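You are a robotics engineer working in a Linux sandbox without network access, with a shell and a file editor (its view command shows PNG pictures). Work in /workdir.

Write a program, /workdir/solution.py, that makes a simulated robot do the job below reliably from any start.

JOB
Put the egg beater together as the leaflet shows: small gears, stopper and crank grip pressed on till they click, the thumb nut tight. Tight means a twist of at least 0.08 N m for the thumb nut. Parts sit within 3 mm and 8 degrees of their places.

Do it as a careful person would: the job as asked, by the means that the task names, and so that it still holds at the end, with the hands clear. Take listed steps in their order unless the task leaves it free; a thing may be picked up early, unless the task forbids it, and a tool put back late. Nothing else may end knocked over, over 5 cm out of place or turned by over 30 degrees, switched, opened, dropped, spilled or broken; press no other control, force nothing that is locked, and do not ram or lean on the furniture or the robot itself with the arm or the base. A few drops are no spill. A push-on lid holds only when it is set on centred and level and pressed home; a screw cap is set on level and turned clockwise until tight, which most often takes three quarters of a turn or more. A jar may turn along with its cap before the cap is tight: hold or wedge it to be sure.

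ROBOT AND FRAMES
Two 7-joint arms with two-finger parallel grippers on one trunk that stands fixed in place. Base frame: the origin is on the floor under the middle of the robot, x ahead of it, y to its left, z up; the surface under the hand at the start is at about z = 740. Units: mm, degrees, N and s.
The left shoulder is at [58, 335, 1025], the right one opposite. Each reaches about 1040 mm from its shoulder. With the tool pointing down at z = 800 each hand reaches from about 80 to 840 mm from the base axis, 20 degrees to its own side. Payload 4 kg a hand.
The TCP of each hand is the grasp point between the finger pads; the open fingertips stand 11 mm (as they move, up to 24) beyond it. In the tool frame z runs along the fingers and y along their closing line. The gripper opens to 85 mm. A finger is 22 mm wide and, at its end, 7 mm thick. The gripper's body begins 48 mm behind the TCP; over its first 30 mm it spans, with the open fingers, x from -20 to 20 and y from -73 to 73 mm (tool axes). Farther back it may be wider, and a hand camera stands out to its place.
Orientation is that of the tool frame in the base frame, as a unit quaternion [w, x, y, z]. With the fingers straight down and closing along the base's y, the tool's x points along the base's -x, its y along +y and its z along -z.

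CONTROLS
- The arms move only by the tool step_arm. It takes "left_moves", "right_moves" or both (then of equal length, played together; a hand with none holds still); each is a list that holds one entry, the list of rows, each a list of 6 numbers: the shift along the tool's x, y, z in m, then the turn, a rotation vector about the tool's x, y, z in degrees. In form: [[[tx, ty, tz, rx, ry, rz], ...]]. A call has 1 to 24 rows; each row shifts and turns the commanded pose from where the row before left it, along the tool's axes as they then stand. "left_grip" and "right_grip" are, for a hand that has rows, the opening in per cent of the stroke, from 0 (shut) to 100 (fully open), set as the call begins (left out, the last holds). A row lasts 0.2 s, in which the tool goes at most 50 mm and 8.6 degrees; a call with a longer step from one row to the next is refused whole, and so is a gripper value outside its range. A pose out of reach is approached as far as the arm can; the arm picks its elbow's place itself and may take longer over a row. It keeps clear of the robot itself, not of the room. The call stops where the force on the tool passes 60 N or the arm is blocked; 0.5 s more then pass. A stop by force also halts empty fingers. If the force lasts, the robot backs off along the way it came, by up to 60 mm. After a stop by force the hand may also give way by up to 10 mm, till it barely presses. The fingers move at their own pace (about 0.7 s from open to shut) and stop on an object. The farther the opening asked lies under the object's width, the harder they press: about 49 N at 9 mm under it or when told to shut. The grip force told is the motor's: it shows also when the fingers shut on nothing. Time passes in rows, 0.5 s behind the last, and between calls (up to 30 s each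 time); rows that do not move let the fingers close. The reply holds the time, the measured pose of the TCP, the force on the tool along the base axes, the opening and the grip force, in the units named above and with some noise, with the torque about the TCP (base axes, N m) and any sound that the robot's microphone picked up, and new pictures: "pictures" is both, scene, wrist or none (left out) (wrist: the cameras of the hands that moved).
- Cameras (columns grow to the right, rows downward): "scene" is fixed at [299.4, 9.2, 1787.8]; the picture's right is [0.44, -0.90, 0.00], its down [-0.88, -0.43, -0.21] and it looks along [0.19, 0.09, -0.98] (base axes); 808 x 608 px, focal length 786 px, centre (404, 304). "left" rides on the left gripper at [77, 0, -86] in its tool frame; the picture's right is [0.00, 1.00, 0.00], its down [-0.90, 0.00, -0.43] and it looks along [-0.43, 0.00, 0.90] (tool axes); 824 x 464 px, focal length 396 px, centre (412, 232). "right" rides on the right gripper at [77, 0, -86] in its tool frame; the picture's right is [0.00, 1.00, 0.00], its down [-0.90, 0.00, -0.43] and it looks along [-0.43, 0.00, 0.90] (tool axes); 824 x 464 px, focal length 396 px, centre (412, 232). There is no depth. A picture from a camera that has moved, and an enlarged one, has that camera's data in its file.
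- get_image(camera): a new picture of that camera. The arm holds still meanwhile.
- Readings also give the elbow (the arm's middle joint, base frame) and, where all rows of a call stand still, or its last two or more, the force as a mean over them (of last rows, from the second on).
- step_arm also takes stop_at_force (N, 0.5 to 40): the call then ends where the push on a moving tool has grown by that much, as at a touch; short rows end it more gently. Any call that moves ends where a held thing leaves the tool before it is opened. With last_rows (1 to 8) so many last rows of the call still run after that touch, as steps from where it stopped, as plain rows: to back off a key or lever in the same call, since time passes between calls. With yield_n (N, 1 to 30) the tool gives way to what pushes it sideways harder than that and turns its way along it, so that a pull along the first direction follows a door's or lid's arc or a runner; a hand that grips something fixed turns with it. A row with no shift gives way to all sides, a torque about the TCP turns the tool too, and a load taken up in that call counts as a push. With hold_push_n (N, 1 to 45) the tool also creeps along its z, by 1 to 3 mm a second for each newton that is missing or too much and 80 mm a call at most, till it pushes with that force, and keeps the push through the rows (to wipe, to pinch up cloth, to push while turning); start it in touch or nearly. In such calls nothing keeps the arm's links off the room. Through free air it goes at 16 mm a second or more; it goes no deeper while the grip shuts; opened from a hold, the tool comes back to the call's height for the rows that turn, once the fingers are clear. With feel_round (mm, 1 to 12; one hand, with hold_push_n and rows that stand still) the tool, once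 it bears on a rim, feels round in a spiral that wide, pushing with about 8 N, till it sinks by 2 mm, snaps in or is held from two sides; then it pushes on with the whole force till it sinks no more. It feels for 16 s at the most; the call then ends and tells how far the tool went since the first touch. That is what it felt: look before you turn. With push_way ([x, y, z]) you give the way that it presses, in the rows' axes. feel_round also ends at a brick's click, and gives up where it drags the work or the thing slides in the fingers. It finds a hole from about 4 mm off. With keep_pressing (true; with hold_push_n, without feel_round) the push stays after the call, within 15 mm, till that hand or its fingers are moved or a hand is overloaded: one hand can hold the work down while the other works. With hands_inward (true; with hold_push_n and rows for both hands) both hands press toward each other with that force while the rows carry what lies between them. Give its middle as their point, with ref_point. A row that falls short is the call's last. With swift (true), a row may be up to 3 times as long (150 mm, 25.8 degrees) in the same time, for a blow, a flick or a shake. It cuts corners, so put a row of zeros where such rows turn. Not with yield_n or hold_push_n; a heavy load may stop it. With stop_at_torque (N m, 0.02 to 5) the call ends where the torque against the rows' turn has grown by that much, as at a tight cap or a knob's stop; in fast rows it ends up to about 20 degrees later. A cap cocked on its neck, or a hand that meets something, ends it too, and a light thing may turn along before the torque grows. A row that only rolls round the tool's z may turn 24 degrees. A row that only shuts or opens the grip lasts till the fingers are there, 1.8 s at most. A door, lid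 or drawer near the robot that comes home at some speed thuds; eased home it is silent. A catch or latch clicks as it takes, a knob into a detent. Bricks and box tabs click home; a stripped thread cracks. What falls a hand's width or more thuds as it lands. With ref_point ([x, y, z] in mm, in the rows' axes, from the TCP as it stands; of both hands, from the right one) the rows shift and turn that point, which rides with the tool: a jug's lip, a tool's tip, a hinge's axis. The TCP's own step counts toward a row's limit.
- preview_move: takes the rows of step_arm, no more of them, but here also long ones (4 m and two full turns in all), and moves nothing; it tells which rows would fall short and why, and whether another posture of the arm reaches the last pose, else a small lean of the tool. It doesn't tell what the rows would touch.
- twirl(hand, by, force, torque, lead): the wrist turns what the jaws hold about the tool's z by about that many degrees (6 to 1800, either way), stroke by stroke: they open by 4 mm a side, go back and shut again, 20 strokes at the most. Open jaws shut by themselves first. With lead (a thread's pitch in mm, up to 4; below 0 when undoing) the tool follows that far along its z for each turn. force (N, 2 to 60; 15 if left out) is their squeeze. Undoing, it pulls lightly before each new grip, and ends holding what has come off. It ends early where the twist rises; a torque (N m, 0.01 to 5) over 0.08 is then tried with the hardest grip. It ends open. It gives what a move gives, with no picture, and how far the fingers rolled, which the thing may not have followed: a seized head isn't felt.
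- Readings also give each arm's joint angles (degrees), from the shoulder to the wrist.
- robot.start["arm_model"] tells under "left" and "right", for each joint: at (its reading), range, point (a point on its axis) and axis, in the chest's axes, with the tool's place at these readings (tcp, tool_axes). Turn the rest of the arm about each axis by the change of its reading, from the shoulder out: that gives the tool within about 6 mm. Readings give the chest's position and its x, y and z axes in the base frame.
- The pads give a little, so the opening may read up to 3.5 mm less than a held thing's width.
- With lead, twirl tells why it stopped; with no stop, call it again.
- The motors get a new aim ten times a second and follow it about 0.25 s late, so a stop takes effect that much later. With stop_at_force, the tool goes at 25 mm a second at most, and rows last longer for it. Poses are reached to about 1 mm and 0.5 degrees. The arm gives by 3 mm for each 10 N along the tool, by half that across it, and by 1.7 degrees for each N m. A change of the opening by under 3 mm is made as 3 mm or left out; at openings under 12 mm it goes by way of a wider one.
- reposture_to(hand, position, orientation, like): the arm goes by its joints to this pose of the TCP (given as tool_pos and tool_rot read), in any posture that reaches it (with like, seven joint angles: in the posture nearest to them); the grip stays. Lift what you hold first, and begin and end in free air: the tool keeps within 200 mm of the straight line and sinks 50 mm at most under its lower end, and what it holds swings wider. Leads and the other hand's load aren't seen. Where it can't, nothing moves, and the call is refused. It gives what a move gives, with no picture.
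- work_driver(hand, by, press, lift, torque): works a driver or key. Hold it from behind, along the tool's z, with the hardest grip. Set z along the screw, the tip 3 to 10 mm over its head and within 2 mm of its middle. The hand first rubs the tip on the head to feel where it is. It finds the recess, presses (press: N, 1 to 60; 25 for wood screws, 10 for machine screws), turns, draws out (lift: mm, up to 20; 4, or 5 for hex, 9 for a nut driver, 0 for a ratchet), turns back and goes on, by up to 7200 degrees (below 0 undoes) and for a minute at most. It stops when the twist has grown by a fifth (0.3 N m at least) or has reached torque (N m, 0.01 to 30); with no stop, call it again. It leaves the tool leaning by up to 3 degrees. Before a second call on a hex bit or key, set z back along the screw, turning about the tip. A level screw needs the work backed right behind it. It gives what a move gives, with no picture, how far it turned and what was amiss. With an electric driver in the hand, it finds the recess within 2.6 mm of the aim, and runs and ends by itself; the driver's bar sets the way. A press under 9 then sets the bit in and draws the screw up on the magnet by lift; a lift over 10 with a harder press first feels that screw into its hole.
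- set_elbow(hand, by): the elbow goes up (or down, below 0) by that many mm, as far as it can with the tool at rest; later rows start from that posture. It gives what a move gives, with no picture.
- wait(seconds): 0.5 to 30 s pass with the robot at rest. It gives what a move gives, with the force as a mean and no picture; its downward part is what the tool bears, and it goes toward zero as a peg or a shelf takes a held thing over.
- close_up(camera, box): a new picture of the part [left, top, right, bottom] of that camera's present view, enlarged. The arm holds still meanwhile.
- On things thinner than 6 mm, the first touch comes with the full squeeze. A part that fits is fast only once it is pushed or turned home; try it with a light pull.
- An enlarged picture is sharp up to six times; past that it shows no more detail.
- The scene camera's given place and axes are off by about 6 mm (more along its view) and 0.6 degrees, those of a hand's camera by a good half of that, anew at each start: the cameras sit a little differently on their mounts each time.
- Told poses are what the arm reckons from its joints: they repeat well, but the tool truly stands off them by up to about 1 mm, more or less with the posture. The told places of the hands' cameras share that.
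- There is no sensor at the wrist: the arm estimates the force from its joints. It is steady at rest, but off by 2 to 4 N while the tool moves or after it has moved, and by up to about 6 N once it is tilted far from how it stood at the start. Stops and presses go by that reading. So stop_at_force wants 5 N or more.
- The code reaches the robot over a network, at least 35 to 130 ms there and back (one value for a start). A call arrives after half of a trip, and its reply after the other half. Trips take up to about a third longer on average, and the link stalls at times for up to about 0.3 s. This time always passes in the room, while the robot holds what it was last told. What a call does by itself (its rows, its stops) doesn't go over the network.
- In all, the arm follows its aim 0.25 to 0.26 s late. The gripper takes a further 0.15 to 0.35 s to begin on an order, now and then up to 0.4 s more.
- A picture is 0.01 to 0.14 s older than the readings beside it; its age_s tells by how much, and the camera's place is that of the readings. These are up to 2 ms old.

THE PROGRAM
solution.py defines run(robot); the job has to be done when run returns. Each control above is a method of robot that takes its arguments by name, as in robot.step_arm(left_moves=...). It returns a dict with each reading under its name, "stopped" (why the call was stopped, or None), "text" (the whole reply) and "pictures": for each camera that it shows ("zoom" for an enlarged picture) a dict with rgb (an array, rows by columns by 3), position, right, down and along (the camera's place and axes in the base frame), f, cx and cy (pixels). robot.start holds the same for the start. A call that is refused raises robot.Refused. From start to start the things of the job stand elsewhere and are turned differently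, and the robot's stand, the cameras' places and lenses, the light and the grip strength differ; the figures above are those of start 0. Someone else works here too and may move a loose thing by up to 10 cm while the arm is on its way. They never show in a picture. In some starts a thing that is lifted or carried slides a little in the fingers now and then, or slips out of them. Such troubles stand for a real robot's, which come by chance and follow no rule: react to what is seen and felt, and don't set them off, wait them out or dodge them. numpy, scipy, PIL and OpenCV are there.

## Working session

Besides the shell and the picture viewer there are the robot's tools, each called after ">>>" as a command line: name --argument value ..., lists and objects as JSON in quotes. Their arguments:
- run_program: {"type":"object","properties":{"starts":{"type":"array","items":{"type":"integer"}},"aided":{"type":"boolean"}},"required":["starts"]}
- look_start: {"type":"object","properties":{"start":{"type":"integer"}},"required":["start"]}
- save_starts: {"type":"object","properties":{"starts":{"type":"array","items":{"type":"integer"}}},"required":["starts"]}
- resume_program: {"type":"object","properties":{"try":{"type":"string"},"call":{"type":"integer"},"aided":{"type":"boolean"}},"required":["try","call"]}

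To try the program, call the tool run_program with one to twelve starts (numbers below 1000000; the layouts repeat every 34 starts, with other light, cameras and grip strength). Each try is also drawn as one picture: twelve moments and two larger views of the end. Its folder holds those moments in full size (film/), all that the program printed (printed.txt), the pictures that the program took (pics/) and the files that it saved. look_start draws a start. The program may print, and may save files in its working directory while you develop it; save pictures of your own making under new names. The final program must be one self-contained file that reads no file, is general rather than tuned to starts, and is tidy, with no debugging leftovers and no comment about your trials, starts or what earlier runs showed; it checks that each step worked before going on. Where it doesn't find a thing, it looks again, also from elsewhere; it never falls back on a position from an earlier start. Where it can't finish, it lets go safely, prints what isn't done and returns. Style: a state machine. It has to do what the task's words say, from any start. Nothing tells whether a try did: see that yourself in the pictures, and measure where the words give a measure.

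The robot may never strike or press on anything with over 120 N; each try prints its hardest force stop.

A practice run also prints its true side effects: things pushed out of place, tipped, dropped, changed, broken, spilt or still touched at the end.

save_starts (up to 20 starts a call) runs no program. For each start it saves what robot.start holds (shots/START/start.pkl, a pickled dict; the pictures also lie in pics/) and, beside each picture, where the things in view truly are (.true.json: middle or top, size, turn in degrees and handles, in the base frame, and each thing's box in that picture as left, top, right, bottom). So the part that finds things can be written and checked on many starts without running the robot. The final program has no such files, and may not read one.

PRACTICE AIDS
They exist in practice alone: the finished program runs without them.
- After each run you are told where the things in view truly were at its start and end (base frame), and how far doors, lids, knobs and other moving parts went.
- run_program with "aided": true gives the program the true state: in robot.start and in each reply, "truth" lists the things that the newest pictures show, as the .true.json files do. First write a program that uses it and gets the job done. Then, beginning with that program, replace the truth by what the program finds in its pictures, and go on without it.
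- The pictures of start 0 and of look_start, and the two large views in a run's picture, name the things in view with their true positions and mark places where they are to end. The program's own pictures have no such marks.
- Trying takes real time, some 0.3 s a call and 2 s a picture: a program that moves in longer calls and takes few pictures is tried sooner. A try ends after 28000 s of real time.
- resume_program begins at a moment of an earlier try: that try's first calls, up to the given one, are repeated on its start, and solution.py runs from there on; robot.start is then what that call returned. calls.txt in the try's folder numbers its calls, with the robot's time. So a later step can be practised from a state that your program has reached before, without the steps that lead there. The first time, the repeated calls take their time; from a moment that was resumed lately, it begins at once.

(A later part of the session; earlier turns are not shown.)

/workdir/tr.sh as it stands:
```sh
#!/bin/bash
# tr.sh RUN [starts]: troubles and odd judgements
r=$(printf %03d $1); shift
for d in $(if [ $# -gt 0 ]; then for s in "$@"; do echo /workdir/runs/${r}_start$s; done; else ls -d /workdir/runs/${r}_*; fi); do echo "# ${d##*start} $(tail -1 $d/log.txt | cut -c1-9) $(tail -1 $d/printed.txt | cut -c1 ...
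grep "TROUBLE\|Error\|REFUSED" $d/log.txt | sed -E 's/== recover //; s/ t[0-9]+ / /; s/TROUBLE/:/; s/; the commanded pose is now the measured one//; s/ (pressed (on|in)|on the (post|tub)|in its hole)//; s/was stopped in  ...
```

```bash
cd /workdir; N=9 ./tr.sh 29 | cut -c1-170; grep -B3 -A3 "STOP " runs/029_start{18,1,45}/log.txt | cut -d/ -f2- | sed 's/log.txt//; s/  */ /g' | cut -c1-210
```

```text
# 1 real 2497 The egg beater is put together.
@216 second whisk : the whisk is not where it was at pick:2197
@578 collar : the left arm fell short at pick:2191 travel:1224 go:1143
@592 collar : the right arm stop 17 (right hand): the force on the tool passed its limit at 75 N (the readings are from after the stop) at pick:2191 t
   #658 reposture_to REFUSED it found no way there; nothing moved
   #659 reposture_to REFUSED it found no way there; nothing moved
   #660 reposture_to REFUSED it found no way there; nothing moved
# 15 real 2293 The egg beater is put together.
@372 stopper : the stopper is not where it was at pick:2197
# 18 real 2477 The egg beater is put together.
# 2 real 2285 The egg beater is put together.
@769 crank grip : the right arm finds no way at carry:2272 travel:1223
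# 25 real 3203 Not done: crank grip pressed on. The last trouble: the crank
@942 crank grip : the crank grip is not to be seen in its place at check:2332
@1046 crank grip : the crank grip is not to be seen in its place at check:2332
@1177 crank grip : the crank grip is not to be seen in its place at check:2332
@1283 crank grip : the crank grip is not where it was at locate:2158
@1374 crank grip : the crank grip is not to be seen in its place at check:2332
@1418 crank grip : the crank grip is not where it was at locate:2158
# 28 real 2098 The egg beater is put together.
# 30 real 2095 The egg beater is put together.
# 45 real 1686 Not done: thumb nut tight; crank grip pressed on. The last t
@603 thumb nut tight : the deck is not to be seen level at align:2284 find:2065
@615 thumb nut tight : the deck is not to be seen level at look_afresh:2125 find:2065
@621 thumb nut tight : the deck is not to be seen level at look_afresh:2125 find:2065
@627 thumb nut tight : the deck is not to be seen level at look_afresh:2125 find:2065
@633 thumb nut tight : the deck is not to be seen level at look_afresh:2125 find:2065
@639 thumb nut tight : the deck is not to be seen level at look_afresh:2125 find:2065
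# 6 real 2193 The egg beater is put together.
# 7 real 2159 The egg beater is put together.
029_start18/-== set_down @153 t684 deck on the tub 
029_start18/- height 10.35
029_start18/- height 10.35
029_start18/: #157 step_arm l {'stop_at_f': 8.0} -> [498.7 40.6 866.9] F[ 2.7 0.8 -0.6] M[-0.05 0.52 -0.04] gap 14.0 g40.5 STOP the force on the tool passed its limit at 60 N (the readings are from stops so far
029_start18/- height -0.35
029_start18/- height -0.35
029_start18/- #158 step_arm l {'left_grip': 28.2} -> [498.9 40.9 867.2] F[2.9 0.5 0.4] M[-0.02 0.52 -0.07] gap 23.6 g0.0 stops so far: 1, the hardest at 60 N
--
029_start18/- #596 step_arm r {} -> [499.7 35.9 899.7] F[ 0.4 -0.2 0.2] M[ 0.09 0.01 -0.05] gap 40.8 g0.1 stops so far: 1, the hardest at 60 N
029_start18/- #597 step_arm r {} -> [499.8 35.8 900.2] F[ 1.2 -0.1 -0.5] M[ 0.04 0.13 -0.1 ] gap 40.8 g0.1 stops so far: 1, the hardest at 60 N
029_start18/- #598 step_arm r {'right_gri': 0.0} -> [499.6 36.7 900.3] F[1. 2.2 0. ] M[ 0.14 -0.04 -0.12] gap 30.0 g40.5 stops so far: 1, the hardest at 60 N
029_start18/: #599 step_arm r {'hold_push': 10.0, 'stop_at_t': 0.3} -> [499.6 36.6 900.2] F[ 0.9 0.4 -0.1] M[0.08 0.22 0.02] gap 30.0 g41.0 STOP the torque grew by the amount asked; the commanded pose is now th
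029_start18/- #600 step_arm r {'right_gri': 47.1} -> [499.6 36.5 900.1] F[ 0.6 -0.8 -0.1] M[0.11 0.22 0.02] gap 39.6 g0.1 stops so far: 1, the hardest at 60 N
029_start18/- #601 step_arm r {} -> [500.4 36.3 900.2] F[ 0.8 -0.3 0. ] M[-0.08 0.09 -0.02] gap 39.6 g0.1 stops so far: 1, the hardest at 60 N
029_start18/- #602 step_arm r {} -> [500.2 35.9 899.7] F[ 1.1 0. -0.1] M[-0.12 0.18 0. ] gap 39.6 g0.0 stops so far: 1, the hardest at 60 N
--
029_start18/- #634 step_arm r {} -> [500.5 35. 897.8] F[ 0.2 -0.2 -1. ] M[ 0.09 -0.2 -0.21] gap 40.4 g0.1 stops so far: 1, the hardest at 60 N
029_start18/- #635 step_arm r {} -> [500.3 34.9 897.9] F[ 0.6 -0.4 -1.4] M[ 0.09 -0.08 -0.23] gap 40.4 g0.1 stops so far: 1, the hardest at 60 N
029_start18/- #636 step_arm r {'right_gri': 0.0} -> [500.2 36. 898.2] F[0.3 2.3 0.1] M[ 0.05 -0.18 -0.16] gap 30.0 g40.6 stops so far: 1, the hardest at 60 N
029_start18/: #637 step_arm r {'hold_push': 10.0, 'stop_at_t': 0.3} -> [500.5 36.3 897.9] F[1.1 1.2 0.9] M[-0.04 0.15 0.08] gap 30.0 g40.8 STOP the torque grew by the amount asked; the commanded pose is now the
029_start18/- #638 step_arm r {'right_gri': 47.1} -> [500.5 36.3 897.9] F[ 1.1 -0.4 1.2] M[0.01 0.17 0.1 ] gap 39.6 g0.1 stops so far: 1, the hardest at 60 N
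029_start18/- #639 step_arm r {} -> [500.5 34.8 897.4] F[ 0.7 -0.6 0.6] M[0.08 0.21 0.02] gap 39.6 g0.1 stops so far: 1, the hardest at 60 N
029_start18/- #640 step_arm r {} -> [500.3 34.7 897.9] F[ 1.4 -0.3 -0.8] M[0.09 0.32 0.11] gap 39.6 g0.0 stops so far: 1, the hardest at 60 N
--
029_start18/- #703 step_arm r {} -> [502.4 34.5 894.6] F[-0.4 -0.5 -2.3] M[ 0.05 -0.05 -0.31] gap 39.6 g0.0 stops so far: 1, the hardest at 60 N
029_start18/- #704 step_arm r {} -> [502.5 34. 893.5] F[ 0.9 -1.1 -0.4] M[ 0.17 0.15 -0.3 ] gap 40.0 g0.1 stops so far: 1, the hardest at 60 N
029_start18/- #705 step_arm r {'right_gri': 0.0} -> [502.2 35.2 894.3] F[ 0.4 1.8 -0.7] M[ 0.1 0.06 -0.33] gap 29.2 g41.2 stops so far: 1, the hardest at 60 N
029_start18/: #706 step_arm r {'hold_push': 10.0, 'stop_at_t': 0.3} -> [502.5 35.3 894.1] F[ 1.6 -0.4 0.6] M[ 0.34 0.16 -0.09] gap 29.2 g40.1 STOP the torque grew by the amount asked; the commanded pose is now 
029_start18/- #707 step_arm r {'right_gri': 47.1} -> [502.5 35.3 894. ] F[ 1.6 -1.3 0.4] M[ 0.39 0.11 -0.1 ] gap 40.0 g0.0 stops so far: 1, the hardest at 60 N
029_start18/- #708 step_arm r {} -> [502.6 34.5 894.3] F[ 0.5 -1.5 -0.7] M[ 0.23 0.15 -0.12] gap 40.0 g0.2 stops so far: 1, the hardest at 60 N
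029_start18/- fit_closely deck v122 f3 [502.83 33.85 833. ] t0.0@0 y153.3 d[ 0.6 -0.26 0. ] a0.0 ok 0.92
--
029_start18/- #744 step_arm r {} -> [503.4 33.9 893. ] F[ 0.9 -1.3 1.2] M[0.2 0.08 0. ] gap 39.6 g0.0 stops so far: 1, the hardest at 60 N
029_start18/- #745 step_arm r {} -> [503.5 33.9 893. ] F[ 0. -0.7 1.7] M[ 0.13 -0.02 0.02] gap 39.6 g0.0 stops so far: 1, the hardest at 60 N
029_start18/- #746 step_arm r {'right_gri': 0.0} -> [503.6 34.7 893.2] F[-0.1 1.2 0.9] M[ 0.25 -0.05 0.04] gap 29.6 g40.6 stops so far: 1, the hardest at 60 N
029_start18/: #747 step_arm r {'hold_push': 10.0, 'stop_at_t': 0.3} -> [504.1 34.8 892.2] F[ 0.8 -0.9 -0.6] M[-0.02 0.04 0. ] gap 29.6 g40.6 STOP the torque grew by the amount asked; the commanded pose is now t
029_start18/- #748 step_arm r {'right_gri': 47.1} -> [503.7 35.4 892.3] F[ 0.9 -0.5 0.3] M[0.12 0.09 0.08] gap 40.4 g0.1 stops so far: 1, the hardest at 60 N
029_start18/- #749 step_arm r {} -> [504.2 33.3 892.8] F[-0.4 -1.1 0.2] M[ 0.18 0. -0.07] gap 40.4 g0.1 stops so far: 1, the hardest at 60 N
029_start18/- #750 step_arm r {} -> [503.8 34.6 892.8] F[-0.5 -1.2 -0.1] M[ 0.18 -0.05 -0.02] gap 40.4 g0.1 stops so far: 1, the hardest at 60 N
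--
029_start1/-== pick @588 t1520 collar on the post right cost 18.1 w26L-70 relay False way [0. 0. 1.] tool-tilt 23
029_start1/- #589 preview short
029_start1/- #591 step_arm r {'right_gri': 42.4} -> [ 497.9 -133.6 875.2] F[-3.5 -0.2 -0.5] M[ 0.07 -0.59 -0.45] gap 36.0 g0.0 
029_start1/: #592 step_arm r {'right_gri': 42.4} -> [ 490. -113.1 851.5] F[-2.7 0.1 1.5] M[ 0.07 -0.63 -0.39] gap 37.5 g0.8 STOP the force on the tool passed its limit at 75 N (the readings are from stops so fa
029_start1/-== recover @592 t1531 collar on the post TROUBLE the right arm was stopped in row 17 (right hand): the force on the tool passed its limit at 75 N (the readings are from after the stop); the commande
029_start1/- #593 step_arm r {'right_gri': 55.9} -> [ 490.5 -113.6 851.4] F[-1.9 1.5 0.4] M[-0.21 -0.54 -0.33] gap 48.4 g0.1 stops so far: 1, the hardest at 75 N
029_start1/- #594 step_arm r {} -> [ 484.9 -131.2 892.1] F[-3.5 0.7 -2.9] M[-0.03 -0.5 -0.51] gap 47.1 g0.1 stops so far: 1, the hardest at 75 N
--
029_start1/- #911 step_arm l {} -> [510.1 -20.1 890.1] F[-2.1 -0.5 0. ] M[-0.02 -0.38 0.13] gap 40.3 g0.2 stops so far: 1, the hardest at 75 N
029_start1/- #912 step_arm l {} -> [510.4 -20.3 891.6] F[-2. 1.1 -1.5] M[-0.28 -0.35 0.09] gap 40.3 g0.1 stops so far: 1, the hardest at 75 N
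029_start1/- #913 step_arm l {'left_grip': 0.0} -> [510.3 -20.1 891.5] F[-2.4 2.1 -1.7] M[-0.34 -0.33 0.1 ] gap 29.4 g37.2 stops so far: 1, the hardest at 75 N
029_start1/: #914 step_arm l {'hold_push': 10.0, 'stop_at_t': 0.3} -> [510.9 -19.8 891.1] F[-0.5 0.8 -0.9] M[-0.07 -0.26 -0.03] gap 29.4 g37.3 STOP the torque grew by the amount asked; the commanded pose is now
029_start1/- #915 step_arm l {'left_grip': 47.1} -> [510.8 -19.9 891.2] F[-1.4 0.3 -1. ] M[-0.05 -0.27 0.07] gap 40.3 g0.0 stops so far: 1, the hardest at 75 N
029_start1/- #916 step_arm l {} -> [509.5 -20.4 891.5] F[-2.1 0.4 -1.2] M[-0.1 -0.37 0.15] gap 40.3 g0.1 stops so far: 1, the hardest at 75 N
029_start1/- #917 step_arm l {} -> [510.5 -19.8 890. ] F[-1.7 0.1 -0.9] M[-0.04 -0.41 0.2 ] gap 40.3 g0.0 stops so far: 1, the hardest at 75 N
--
029_start45/- fit deck v110,111 f4 [648.03 -59.36 833.48] t0.0@0 y107.1 d[ 0.01 -0.11 0.48] a0.0 ok 0.39
029_start45/-== recover @603 t1610 thumb nut tight TROUBLE the deck is not to be seen level on the tub at align:2284 find:2065
029_start45/-== lay_down @603 t1610 thumb nut tight 
029_start45/: #606 step_arm r {} -> [477.9 -87.5 851.4] F[-1.6 -0.6 6.8] M[-0.06 -0.23 0. ] gap 29.5 g43.2 STOP the force on the tool passed its limit at 83 N (the readings are from stops so far: 1, the hardest
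029_start45/- #607 step_arm r {'stop_at_f': 8.0} -> [477.8 -87.8 851.4] F[-1.1 -0.9 2.1] M[ 0.04 -0.05 0.01] gap 29.5 g42.6 TOUCH stops so far: 1, the hardest at 83 N
029_start45/- #608 step_arm r {'right_gri': 46.5} -> [477.8 -87.7 851.3] F[-0.9 0.4 0.5] M[-0.02 -0.12 0.06] gap 39.1 g0.0 stops so far: 1, the hardest at 83 N
029_start45/- #609 step_arm r {} -> [486.1 -78.5 894.9] F[-0.1 -0.8 0.7] M[ 0.02 -0.2 -0.14] gap 39.1 g0.0 stops so far: 1, the hardest at 83 N
```

```bash
cd /workdir; ls; wc -l src/*.py dev/*.py; cat build.sh; cat lg.sh; cat tr.sh; ls runs | tail -30
```

```text
__pycache__
build.sh
dev
lay.py
lg.sh
mont.py
pics
resume.sh
runs
shots
solution.py
src
start0
tr.sh
v
   107 src/10_geometry.py
   210 src/20_shapes.py
   313 src/30_vision.py
   221 src/40_kit.py
    44 src/45_gripper.py
   106 src/50_world.py
   266 src/60_arm.py
   172 src/65_finding.py
    55 src/70_views.py
   160 src/72_lookout.py
   258 src/75_planning.py
   153 src/80_steps.py
   432 src/90_assembly.py
    27 dev/dry.py
     9 dev/e1.py
    17 dev/e2.py
    26 dev/e3.py
    27 dev/e4.py
    15 dev/e5.py
    17 dev/e6.py
     7 dev/fb0.py
    58 dev/lib0.py
   100 dev/log.py
    14 dev/mkw.py
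    12 dev/names.py
    26 dev/off.py
     4 dev/pl.py
    51 dev/shapes0.py
     2 dev/sub.py
     9 dev/sv.py
    15 dev/t_plan.py
    59 dev/vt.py
   214 dev/x1.py
     3 dev/x2.py
  3209 total
#!/bin/bash
# usage: build.sh [dev files...]
cd /workdir; cat src/*.py "$@" > solution.py; python3 -m py_compile solution.py && wc -l solution.py
#!/bin/bash
# lg.sh run start [from-pattern] [n lines] [width]
f=/workdir/runs/$(printf %03d $1)_start$2/log.txt
sed -n "/${3:-next_step}/,\$p" $f | sed -E 's/\[ +/[/g; s/ +/ /g; s/ M\[[^]]*\]//; s/step_arm //; s/fit_closely/fc/; s/ t0.0@-?[0-9]+//; s/([0-9]\.[0-9])[0-9]/\1/g; s/; the commanded pose.*//; s/ g[0-9.]+ / /; s/(left|right)_grip?/g/' | grep -v '^== \(next_step\|choose_grasp\|carry\|set_down\)\|preview short' | uniq | head -${4:-100} | cut -c1-${5:-170}
#!/bin/bash
# tr.sh RUN [starts]: troubles and odd judgements
r=$(printf %03d $1); shift
for d in $(if [ $# -gt 0 ]; then for s in "$@"; do echo /workdir/runs/${r}_start$s; done; else ls -d /workdir/runs/${r}_*; fi); do echo "# ${d##*start} $(tail -1 $d/log.txt | cut -c1-9) $(tail -1 $d/printed.txt | cut -c1-60)"
grep "TROUBLE\|Error\|REFUSED" $d/log.txt | sed -E 's/== recover //; s/ t[0-9]+ / /; s/TROUBLE/:/; s/; the commanded pose is now the measured one//; s/ (pressed (on|in)|on the (post|tub)|in its hole)//; s/was stopped in row/stop/' | cut -c1-150 | head -${N:-4}; done
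020_start8
021_start8
022_start3
022_start8
023_start17
023_start4
024_start0
024_start10
024_start11
024_start16
024_start17
024_start23
024_start26
024_start31
024_start4
024_start5
025_start11
026_start11
027_start11
028_start11
029_start1
029_start15
029_start18
029_start2
029_start25
029_start28
029_start30
029_start45
029_start6
029_start7
```

```bash
cd /workdir; cat src/90_assembly.py
```

```text
# ---------------------------------------------------------------------------
# The state machine
# ---------------------------------------------------------------------------

class Assembly:
    """Each state is a method that returns the next one; trouble in any of them leads to recover."""

    HOVER = 9.0
    MOST_SETBACKS = 6
    PROBES = np.vstack([np.zeros(3), ring(1.0, 0.0, 6), np.zeros(3), ring(2.0, 0.0, 12)])
    TURN = 120
    STEADYING_FORCE = 10.0

    def __init__(self, robot):
        self.robot = robot
        self.world = World()
        self.arms = [Arm(robot, side, self.world) for side in ("left", "right")]
        self.arms[0].partner, self.arms[1].partner = self.arms[::-1]
        self.lookout = Lookout(self.world, self.arms)
        self.work = Work(self.world, self.lookout)
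        self.step = self.work.steps[1]
        self.calibrated = self.relaying = self.on_the_work = False
        self.plan = self.goal = self.trouble = None
        self.twins, self.probes, self.views, self.doubts = [], [], [], []

    def run(self):
        self.go_on(self.survey)

    def go_on(self, state):
        while state is not None:
            try:
                state = state()
            except (Trouble, self.robot.Refused) as trouble:
                self.trouble = trouble
                state = self.recover

    @property
    def part(self):
        return self.step.part

    @property
    def arm(self):
        return self.plan.arm

    # Getting to know the table

    def survey(self):
        self.lookout.survey()
        return self.calibrate

    def calibrate(self):
        for arm in self.arms[::-1]:
            self.lookout.calibrate(arm)
        self.calibrated = True
        return self.take_stock

    def look_afresh(self):
        self.work.find()
        self.lookout.look_afresh()
        return self.take_stock

    def take_stock(self):
        self.lookout.take_stock([step.kind for step in self.work.steps if not step.done])
        self.work.steps[0].part = self.world.the(TUB)
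        return self.next_step

    # Fetching a part

    def next_step(self):
        self.step, self.on_the_work = next((step for step in self.work.steps if not step.done), None), False
        if self.step is None:
            return self.look_it_over
        seat = self.work.seat(self.step)
        loose = self.world.loose(self.step.kind)
        if not loose:
            return self.search_seat
        self.step.part, *self.twins = sorted(loose, key=lambda thing: thing.pose.distance(seat))
        return self.locate

    def search_seat(self):
        """A part that is nowhere on the table may be in its place already."""
        step = self.step
        step.part, self.twins = Thing(step.kind, self.work.seat(step).raised(step.rest)), []
        if not self.lookout.inspect(step.part, 20.0):
            raise Trouble(f"no loose {step.kind.name} is to be seen")
        self.world.things.append(step.part)
        return self.judge

    def locate(self):
        if not (self.lookout.inspect(self.part, 8.0) or self.lookout.inspect(self.part, 35.0)):
            raise Trouble(f"the {self.part.kind.name} is not where it was")
        return self.judge if self.work.has_caught(self.step) else self.choose_grasp

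    def choose_grasp(self):
        step, planner = self.step, Planner(self.part, self.arms, self.step.grasps_tried)
        self.part.pose, self.on_the_work = planner.pose, False
        seat, rise = self.work.seat(step), step.entry + self.HOVER
        direct, relay = planner.to(seat, step.period, rise), None
        if direct is None or (direct.cost > 7.0 and not self.relaying):
            relay = planner.by_way_of_mat(seat, step.period, rise, np.inf if direct is None else direct.cost - 1.0)
        if direct is None and relay is None:
            if not self.twins:
                raise Trouble(f"the {step.kind.name} cannot be taken as it lies")
            step.part = self.twins.pop(0)
            return self.locate
        self.plan, self.relaying = relay or direct, relay is not None
        return self.sight_tub if step.kind is DECK and not self.relaying else self.pick

    def sight_tub(self):
        """Measure the tub with the arm that will bring the deck, which then hides it."""
        arm, tub = self.arm, self.work.base
        arm.travel((self.plan.goal @ self.plan.holding).raised(50.0), opening=STROKE)
        pose, merit = fit_closely(tub.shape, tub.pose, [arm.look()], 5.0, LEVEL)
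        if merit > PLAIN:
            tub.pose = pose
        elif self.world.shelf(self.part.pose.p) is None:
            raise Trouble("the tub is not where it was")
        return self.pick

    def pick(self):
        arm, plan, part = self.arm, self.plan, self.part
        tool = part.pose @ plan.taking
        self.step.grasps_tried.append((arm, tool))
        arm.travel(backed(tool, STAND_OFF), [tool, tool.shifted(plan.way_out * STAND_OFF)], plan.grasp.opening)
        view, screens = arm.look(part.middle, part.shape.radius + 6.0), self.world.screens(part.middle, (part,))
        pose, merit = fit_closely(part.shape, part.pose, [view], 3.0, across(view, part.pose), screens, 4)
        if merit > 0.4:
            part.pose, tool = pose, pose @ plan.taking
        elif self.world.shows(part, view.camera.p) > 0.6:
            raise Trouble(f"the {part.kind.name} is not where it was")

        arm.go([backed(tool, 22.0)], 12.0)
        for _ in range(2):
            if arm.tool.distance(tool) > 1.2:
                arm.touch(tool, 3.0, 9.0)
        if arm.tool.distance(tool) > 2.5:
            raise Trouble(f"the fingers met something on their way to the {part.kind.name}")
        arm.set_gap(0.0)
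        if not plan.grasp.hold.fills(arm.gap):
            raise Trouble(f"the fingers missed the {part.kind.name}")

        error = arm.tool.inverse() @ tool
        arm.load = Thing(part.kind, plan.holding.inverse().shifted(error.p * (1.0, 0.0, 1.0)))
        self.world.things.remove(part)
        arm.go([arm.tool.shifted(plan.way_out * STAND_OFF)], 10.0)
        self.probes = list(self.PROBES)
        return self.lay_down if self.relaying else self.carry

    # Handling the held part

    def require_hold(self):
        if not self.plan.grasp.hold.fills(self.arm.gap):
            raise Trouble(f"the {self.part.kind.name} has slipped out of the fingers")

    def measure_load(self):
        """See how the part sits in the fingers, in which it may slide and swivel; the picture, if it shows there."""
        arm, part = self.arm, self.part
        self.require_hold()
        part.pose = arm.tool @ arm.load.pose
        freedom = np.column_stack([FREE[:, :3], (0, 0, 0, *arm.tool.R[:, 1]), (0, 0, 0, *part.pose.axis)])
        view = arm.look(part.middle - UP * 8.0, part.shape.radius + 14.0)
        pose, merit = fit_closely(part.shape, part.pose, [view], 2.0, freedom)
        if merit < 0.7:
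            pose, merit = max((pose, merit), fit_closely(part.shape, part.pose, [view], 8.0, freedom, tries=25),
                              key=lambda result: result[1])
        if merit < 0.4:
            return None
        part.pose, arm.load.pose = pose, arm.tool.inverse() @ pose
        return view

    def height(self):
        """How far the held part is above its goal."""
        return float((self.arm.tool @ self.arm.load.pose).p[2] - self.goal.p[2])

    def lower(self, tool, height, stride):
        """Lower the held part, pushing on past light touches, till it is nearly down at a height."""
        for force in (8.0, 8.0, 12.0):
            touched = self.arm.touch(tool, stride, force)
            self.require_hold()
            if not touched or self.height() < height + 1.3:
                return

    def let_go(self):
        arm = self.arm
        self.part.pose, arm.load = arm.tool @ arm.load.pose, None
        self.world.things.append(self.part)
        arm.set_gap(self.plan.grasp.hold.width + PLAY)
        arm.withdraw()

    def lay_down(self):
        """Lay the part on the mat, to take it anew."""
        arm, self.goal = self.arm, self.plan.goal
        tool = self.goal @ arm.load.pose.inverse()
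        arm.travel(tool.raised(25.0), [tool])
        self.measure_load()
        self.lower((self.goal @ arm.load.pose.inverse()).raised(-15.0), 0.0, 2.0)
        self.let_go()
        return self.locate

    # Putting the part in its place

    def carry(self):
        arm = self.arm
        tool = self.work.seat(self.step, self.plan.goal) @ arm.load.pose.inverse()
        arm.travel(tool.raised(self.step.entry + self.HOVER), [tool])
        return self.align

    def align(self):
        """Measure the part and its seat with one camera from one place, so that the arm's errors drop out."""
        arm, step, work = self.arm, self.step, self.work
        near = self.measure_load()
        if near is None:
            raise Trouble(f"the {step.kind.name} does not show in the fingers")
        wide = near if step.kind is DECK else arm.look()
        if not work.track([wide], held=self.part):
            self.count_setback()
            work.find()
            return self.carry
        work.track_host(step, [near if step.host.kind is WHISK else wide])
        self.goal = work.seat(step, self.part.pose)
        tool = self.goal @ arm.load.pose.inverse()
        if self.world.clearance([tool.raised(step.catch / 2)], self.plan.grasp.skin)[0] < 0.0:
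            raise Trouble(f"the {step.kind.name} has slid too far in the fingers")
        arm.settle(tool.raised(step.entry + 3.0))
        return self.set_down

    def set_down(self):
        """Lower the part; where it bears on the rim, lift it and try a little to the side."""
        arm, step = self.arm, self.step
        arm.heard_click, over = False, step.mouth + 2.5
        probes, self.probes = self.probes[:7], self.probes[7:]
        for probe in probes:
            tool = self.goal.shifted(probe * (1.3 + step.play)) @ arm.load.pose.inverse()
            if self.height() > over + 2.0:
                self.lower(tool.raised(over), over, 3.0)
            if self.height() > over + 2.0:
                break
            arm.settle(tool.raised(over))
            self.lower(tool.raised(step.rest - 4.5), step.rest, 1.2)
            if self.height() < step.catch:
                self.let_go()
                step.fastened, self.on_the_work = arm.heard_click and step.fastening == "press", True
                return self.check
            arm.go([tool.raised(over)], 4.0)
        if not self.probes:
            raise Trouble(f"the {step.kind.name} does not go into its place")
        return self.carry

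    def check(self):
        """See where the part has come to lie; look closely if it doesn't seem right."""
        step, part, work = self.step, self.part, self.work
        self.views = views = self.lookout.views_round(part)
        if not work.track(views, part):
            work.find(part)
            self.views = views = self.lookout.views_round(part)
        pose, merit = fit_closely(part.shape, part.pose, views, 3.0, FREE, work.screens(part))
        if merit > PLAIN:
            part.pose = pose
        work.track_host(step, views)
        seems_right = merit > PLAIN and (work.has_caught(step) if step.fastening else work.is_home(step))
        if step.clicked and not seems_right:
            part.pose = work.seat(step, part.pose)
        elif not seems_right and not self.lookout.inspect(part, 20.0):
            self.on_the_work = False
            raise Trouble(f"the {part.kind.name} is not to be seen in its place")
        return self.judge

    def judge(self):
        """Decide from where the part lies what it needs next."""
        step, work = self.step, self.work
        if step.clicked or (work.is_home(step) and (step.fastened or not step.fastening)):
            work.build_in(step)
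            return self.review
        if not (step.fastening and work.has_caught(step)):
            self.count_setback()
            return self.choose_grasp
        self.on_the_work = True
        step.fastenings_tried += 1
        if step.fastenings_tried <= 3:
            return self.press if step.fastening == "press" else self.tighten
        self.doubts.append(step.name)
        work.build_in(step)
        return self.review

    def review(self):
        """A whisk that has been knocked out of its hole has to be put in again."""
        work, self.on_the_work = self.work, False
        for step in work.free_whisks():
            part = step.part
            if fit(part.shape, part.pose, self.views, 2.0, LEVEL, work.screens(part))[1] > PLAIN:
                continue
            found = self.lookout.inspect(part, 25.0)
            if found and work.is_home(step):
                work.build_in(step)
                continue
            step.done = part.built_in = False
            step.setbacks += 1
            if not found:
                self.world.things.remove(part)
        return self.next_step

    @staticmethod
    def reach_first(options, way):
        """Bring the first arm that can to the start of its way; way gives the poses and the opening for an option."""
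        for arm, tool in options[:40:5]:
            with contextlib.suppress(OutOfReach):
                (start, *onward), opening = way(tool)
                arm.travel(start, onward, opening)
                return arm, tool
        raise OutOfReach("no arm reaches the part on the work")

    def press(self):
        """Press the part home with shut fingertips, harder and harder, till it clicks."""
        arm, tool = self.reach_first(plan_presses(self.arms, self.part, self.step.host.part),
                                     lambda pose: ([pose.raised(25.0), pose], 0.0))
        arm.heard_click = False
        arm.go([tool.raised(6.0)], 6.0)
        arm.touch(tool.raised(-2.0), 1.5, 6.0)
        arm.press(further=3.0 * (self.step.fastenings_tried > 1))
        self.step.fastened = arm.heard_click
        arm.set_gap(2 * PLAY)
        arm.go([arm.tool.raised(35.0)], 7.0)
        return self.check

    def tighten(self):
        """Turn the nut down in strokes, bearing on it so that the tub doesn't turn along, till it takes a twist."""
        nut, step, opening = self.part, self.step, NUT.holds[0].width + PLAY

        def tool_at(grip, turned):
            return Pose((*self.work.seat(step).p[:2], nut.pose.p[2])).spun(-turned) @ grip

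        arm, grip = self.reach_first(plan_strokes(self.arms, nut, self.TURN), lambda grip: (
            [tool_at(grip, 0).raised(30.0)] + [tool_at(grip, self.TURN * k / 2) for k in range(3)], opening))

        def stroke(start, by, pace, **options):
            """Take the nut, turn it, and tell how far that went and what twist it then bore."""
            poses = [tool_at(grip, start + by * share) for share in np.linspace(0, 1, 1 + math.ceil(by / pace))]
            arm.settle(poses[0])
            arm.set_gap(0.0)
            if not NUT.holds[0].fills(arm.gap):
                raise Trouble("the fingers missed the thumb nut")
            arm.bear_down([row_between(a, b) for a, b in zip(poses, poses[1:])] + [STILL] * 3,
                          self.STEADYING_FORCE, **options)
            went, twist = poses[0].angle(arm.tool), arm.twist
            nut.pose = nut.pose.raised(-min(THREAD_PITCH * went / 360, max(self.work.offset(step)[1], 0.0)))
            arm.set_gap(opening)
            arm.go([tool_at(grip, start + went * share) for share in np.linspace(1, 0, 2 + int(went / 8))])
            return went, twist

        idle_twists = []
        for count in range(round((max(self.work.offset(step)[1], 0.0) / THREAD_PITCH + 2.5) * 360 / self.TURN)):
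            if count % 4 == 0:
                self.work.track([arm.look()], nut)
            went, twist = stroke(0, self.TURN, 8.0, stop_at_torque=0.3)
            if went > self.TURN - 4.0:
                idle_twists.append(twist)
            elif self.work.offset(step)[1] < 2.0:
                least = 0.22 + float(np.median(idle_twists[:8] or [0.0]))
                step.fastened = all(stroke(0, 12, 1.0)[1] > least for _ in range(2))
                if step.fastened:
                    break
        arm.withdraw()
        return self.check

    # Ending, well or badly

    def count_setback(self):
        self.step.setbacks += 1
        if self.step.setbacks > self.MOST_SETBACKS:
            raise Trouble("too many tries have failed")

    def free_hands(self):
        """Lay down what is still held, and take open fingers away from everything."""
        for arm in self.arms:
            if arm.load is not None and self.plan.grasp.hold.fills(arm.gap):
                with contextlib.suppress(Trouble, self.robot.Refused):
                    self.plan.goal = plan_laying_down(arm, self.plan.grasp)
                    self.lay_down()
            if arm.load is not None and self.plan.grasp.hold.fills(arm.gap):
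                arm.touch(arm.tool.raised(TABLE - arm.tool.p[2]), 4.0, 8.0)
            arm.load = None
            if arm.tool.p[2] < MAT + 200.0:
                arm.set_gap(min(arm.gap + PLAY, STROKE))
                arm.withdraw()

    def recover(self):
        step = self.step or self.work.steps[-1]
        step.setbacks += 1
        if step.setbacks > self.MOST_SETBACKS + 2:
            return self.finish
        self.free_hands()
        self.relaying = False
        if step.setbacks > self.MOST_SETBACKS or self.step is None:
            return self.finish
        if not self.calibrated:
            return self.survey
        if self.on_the_work:
            return self.check
        return self.next_step if isinstance(self.trouble, OutOfReach) and step.setbacks < 3 else self.look_afresh

    def look_it_over(self):
        """Make sure that later steps have left the earlier ones as they were."""
        work = self.work
        views = self.lookout.views_round(work.base, distance=110.0)
        if not work.track(views):
            self.doubts.append(work.steps[1].name)
        for step in work.steps[2:]:
            part = step.part
            part.pose, _ = fit(part.shape, part.pose, views, 2.0, LEVEL, work.screens(part))
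            hits = np.concatenate([Matches(view, part.shape, part.pose, 2.4, work.screens(part)).hits(0.8)
                                   for view in views])
            if not work.is_home(step) or (len(hits) > 40 and hits.mean() < LIKELY):
                self.doubts.append(step.name)
        return self.finish

    def finish(self):
        for arm in self.arms:
            with contextlib.suppress(Trouble, self.robot.Refused):
                arm.go_home()
        left = [step.name for step in self.work.steps if not step.done]
        if left:
            print(f"Not done: {'; '.join(left)}. The last trouble: {self.trouble}.")
        if self.doubts:
            print(f"Could not make sure of: {'; '.join(dict.fromkeys(self.doubts))}.")
        if not left and not self.doubts:
            print("The egg beater is put together.")


def run(robot):
    Assembly(robot).run()
```

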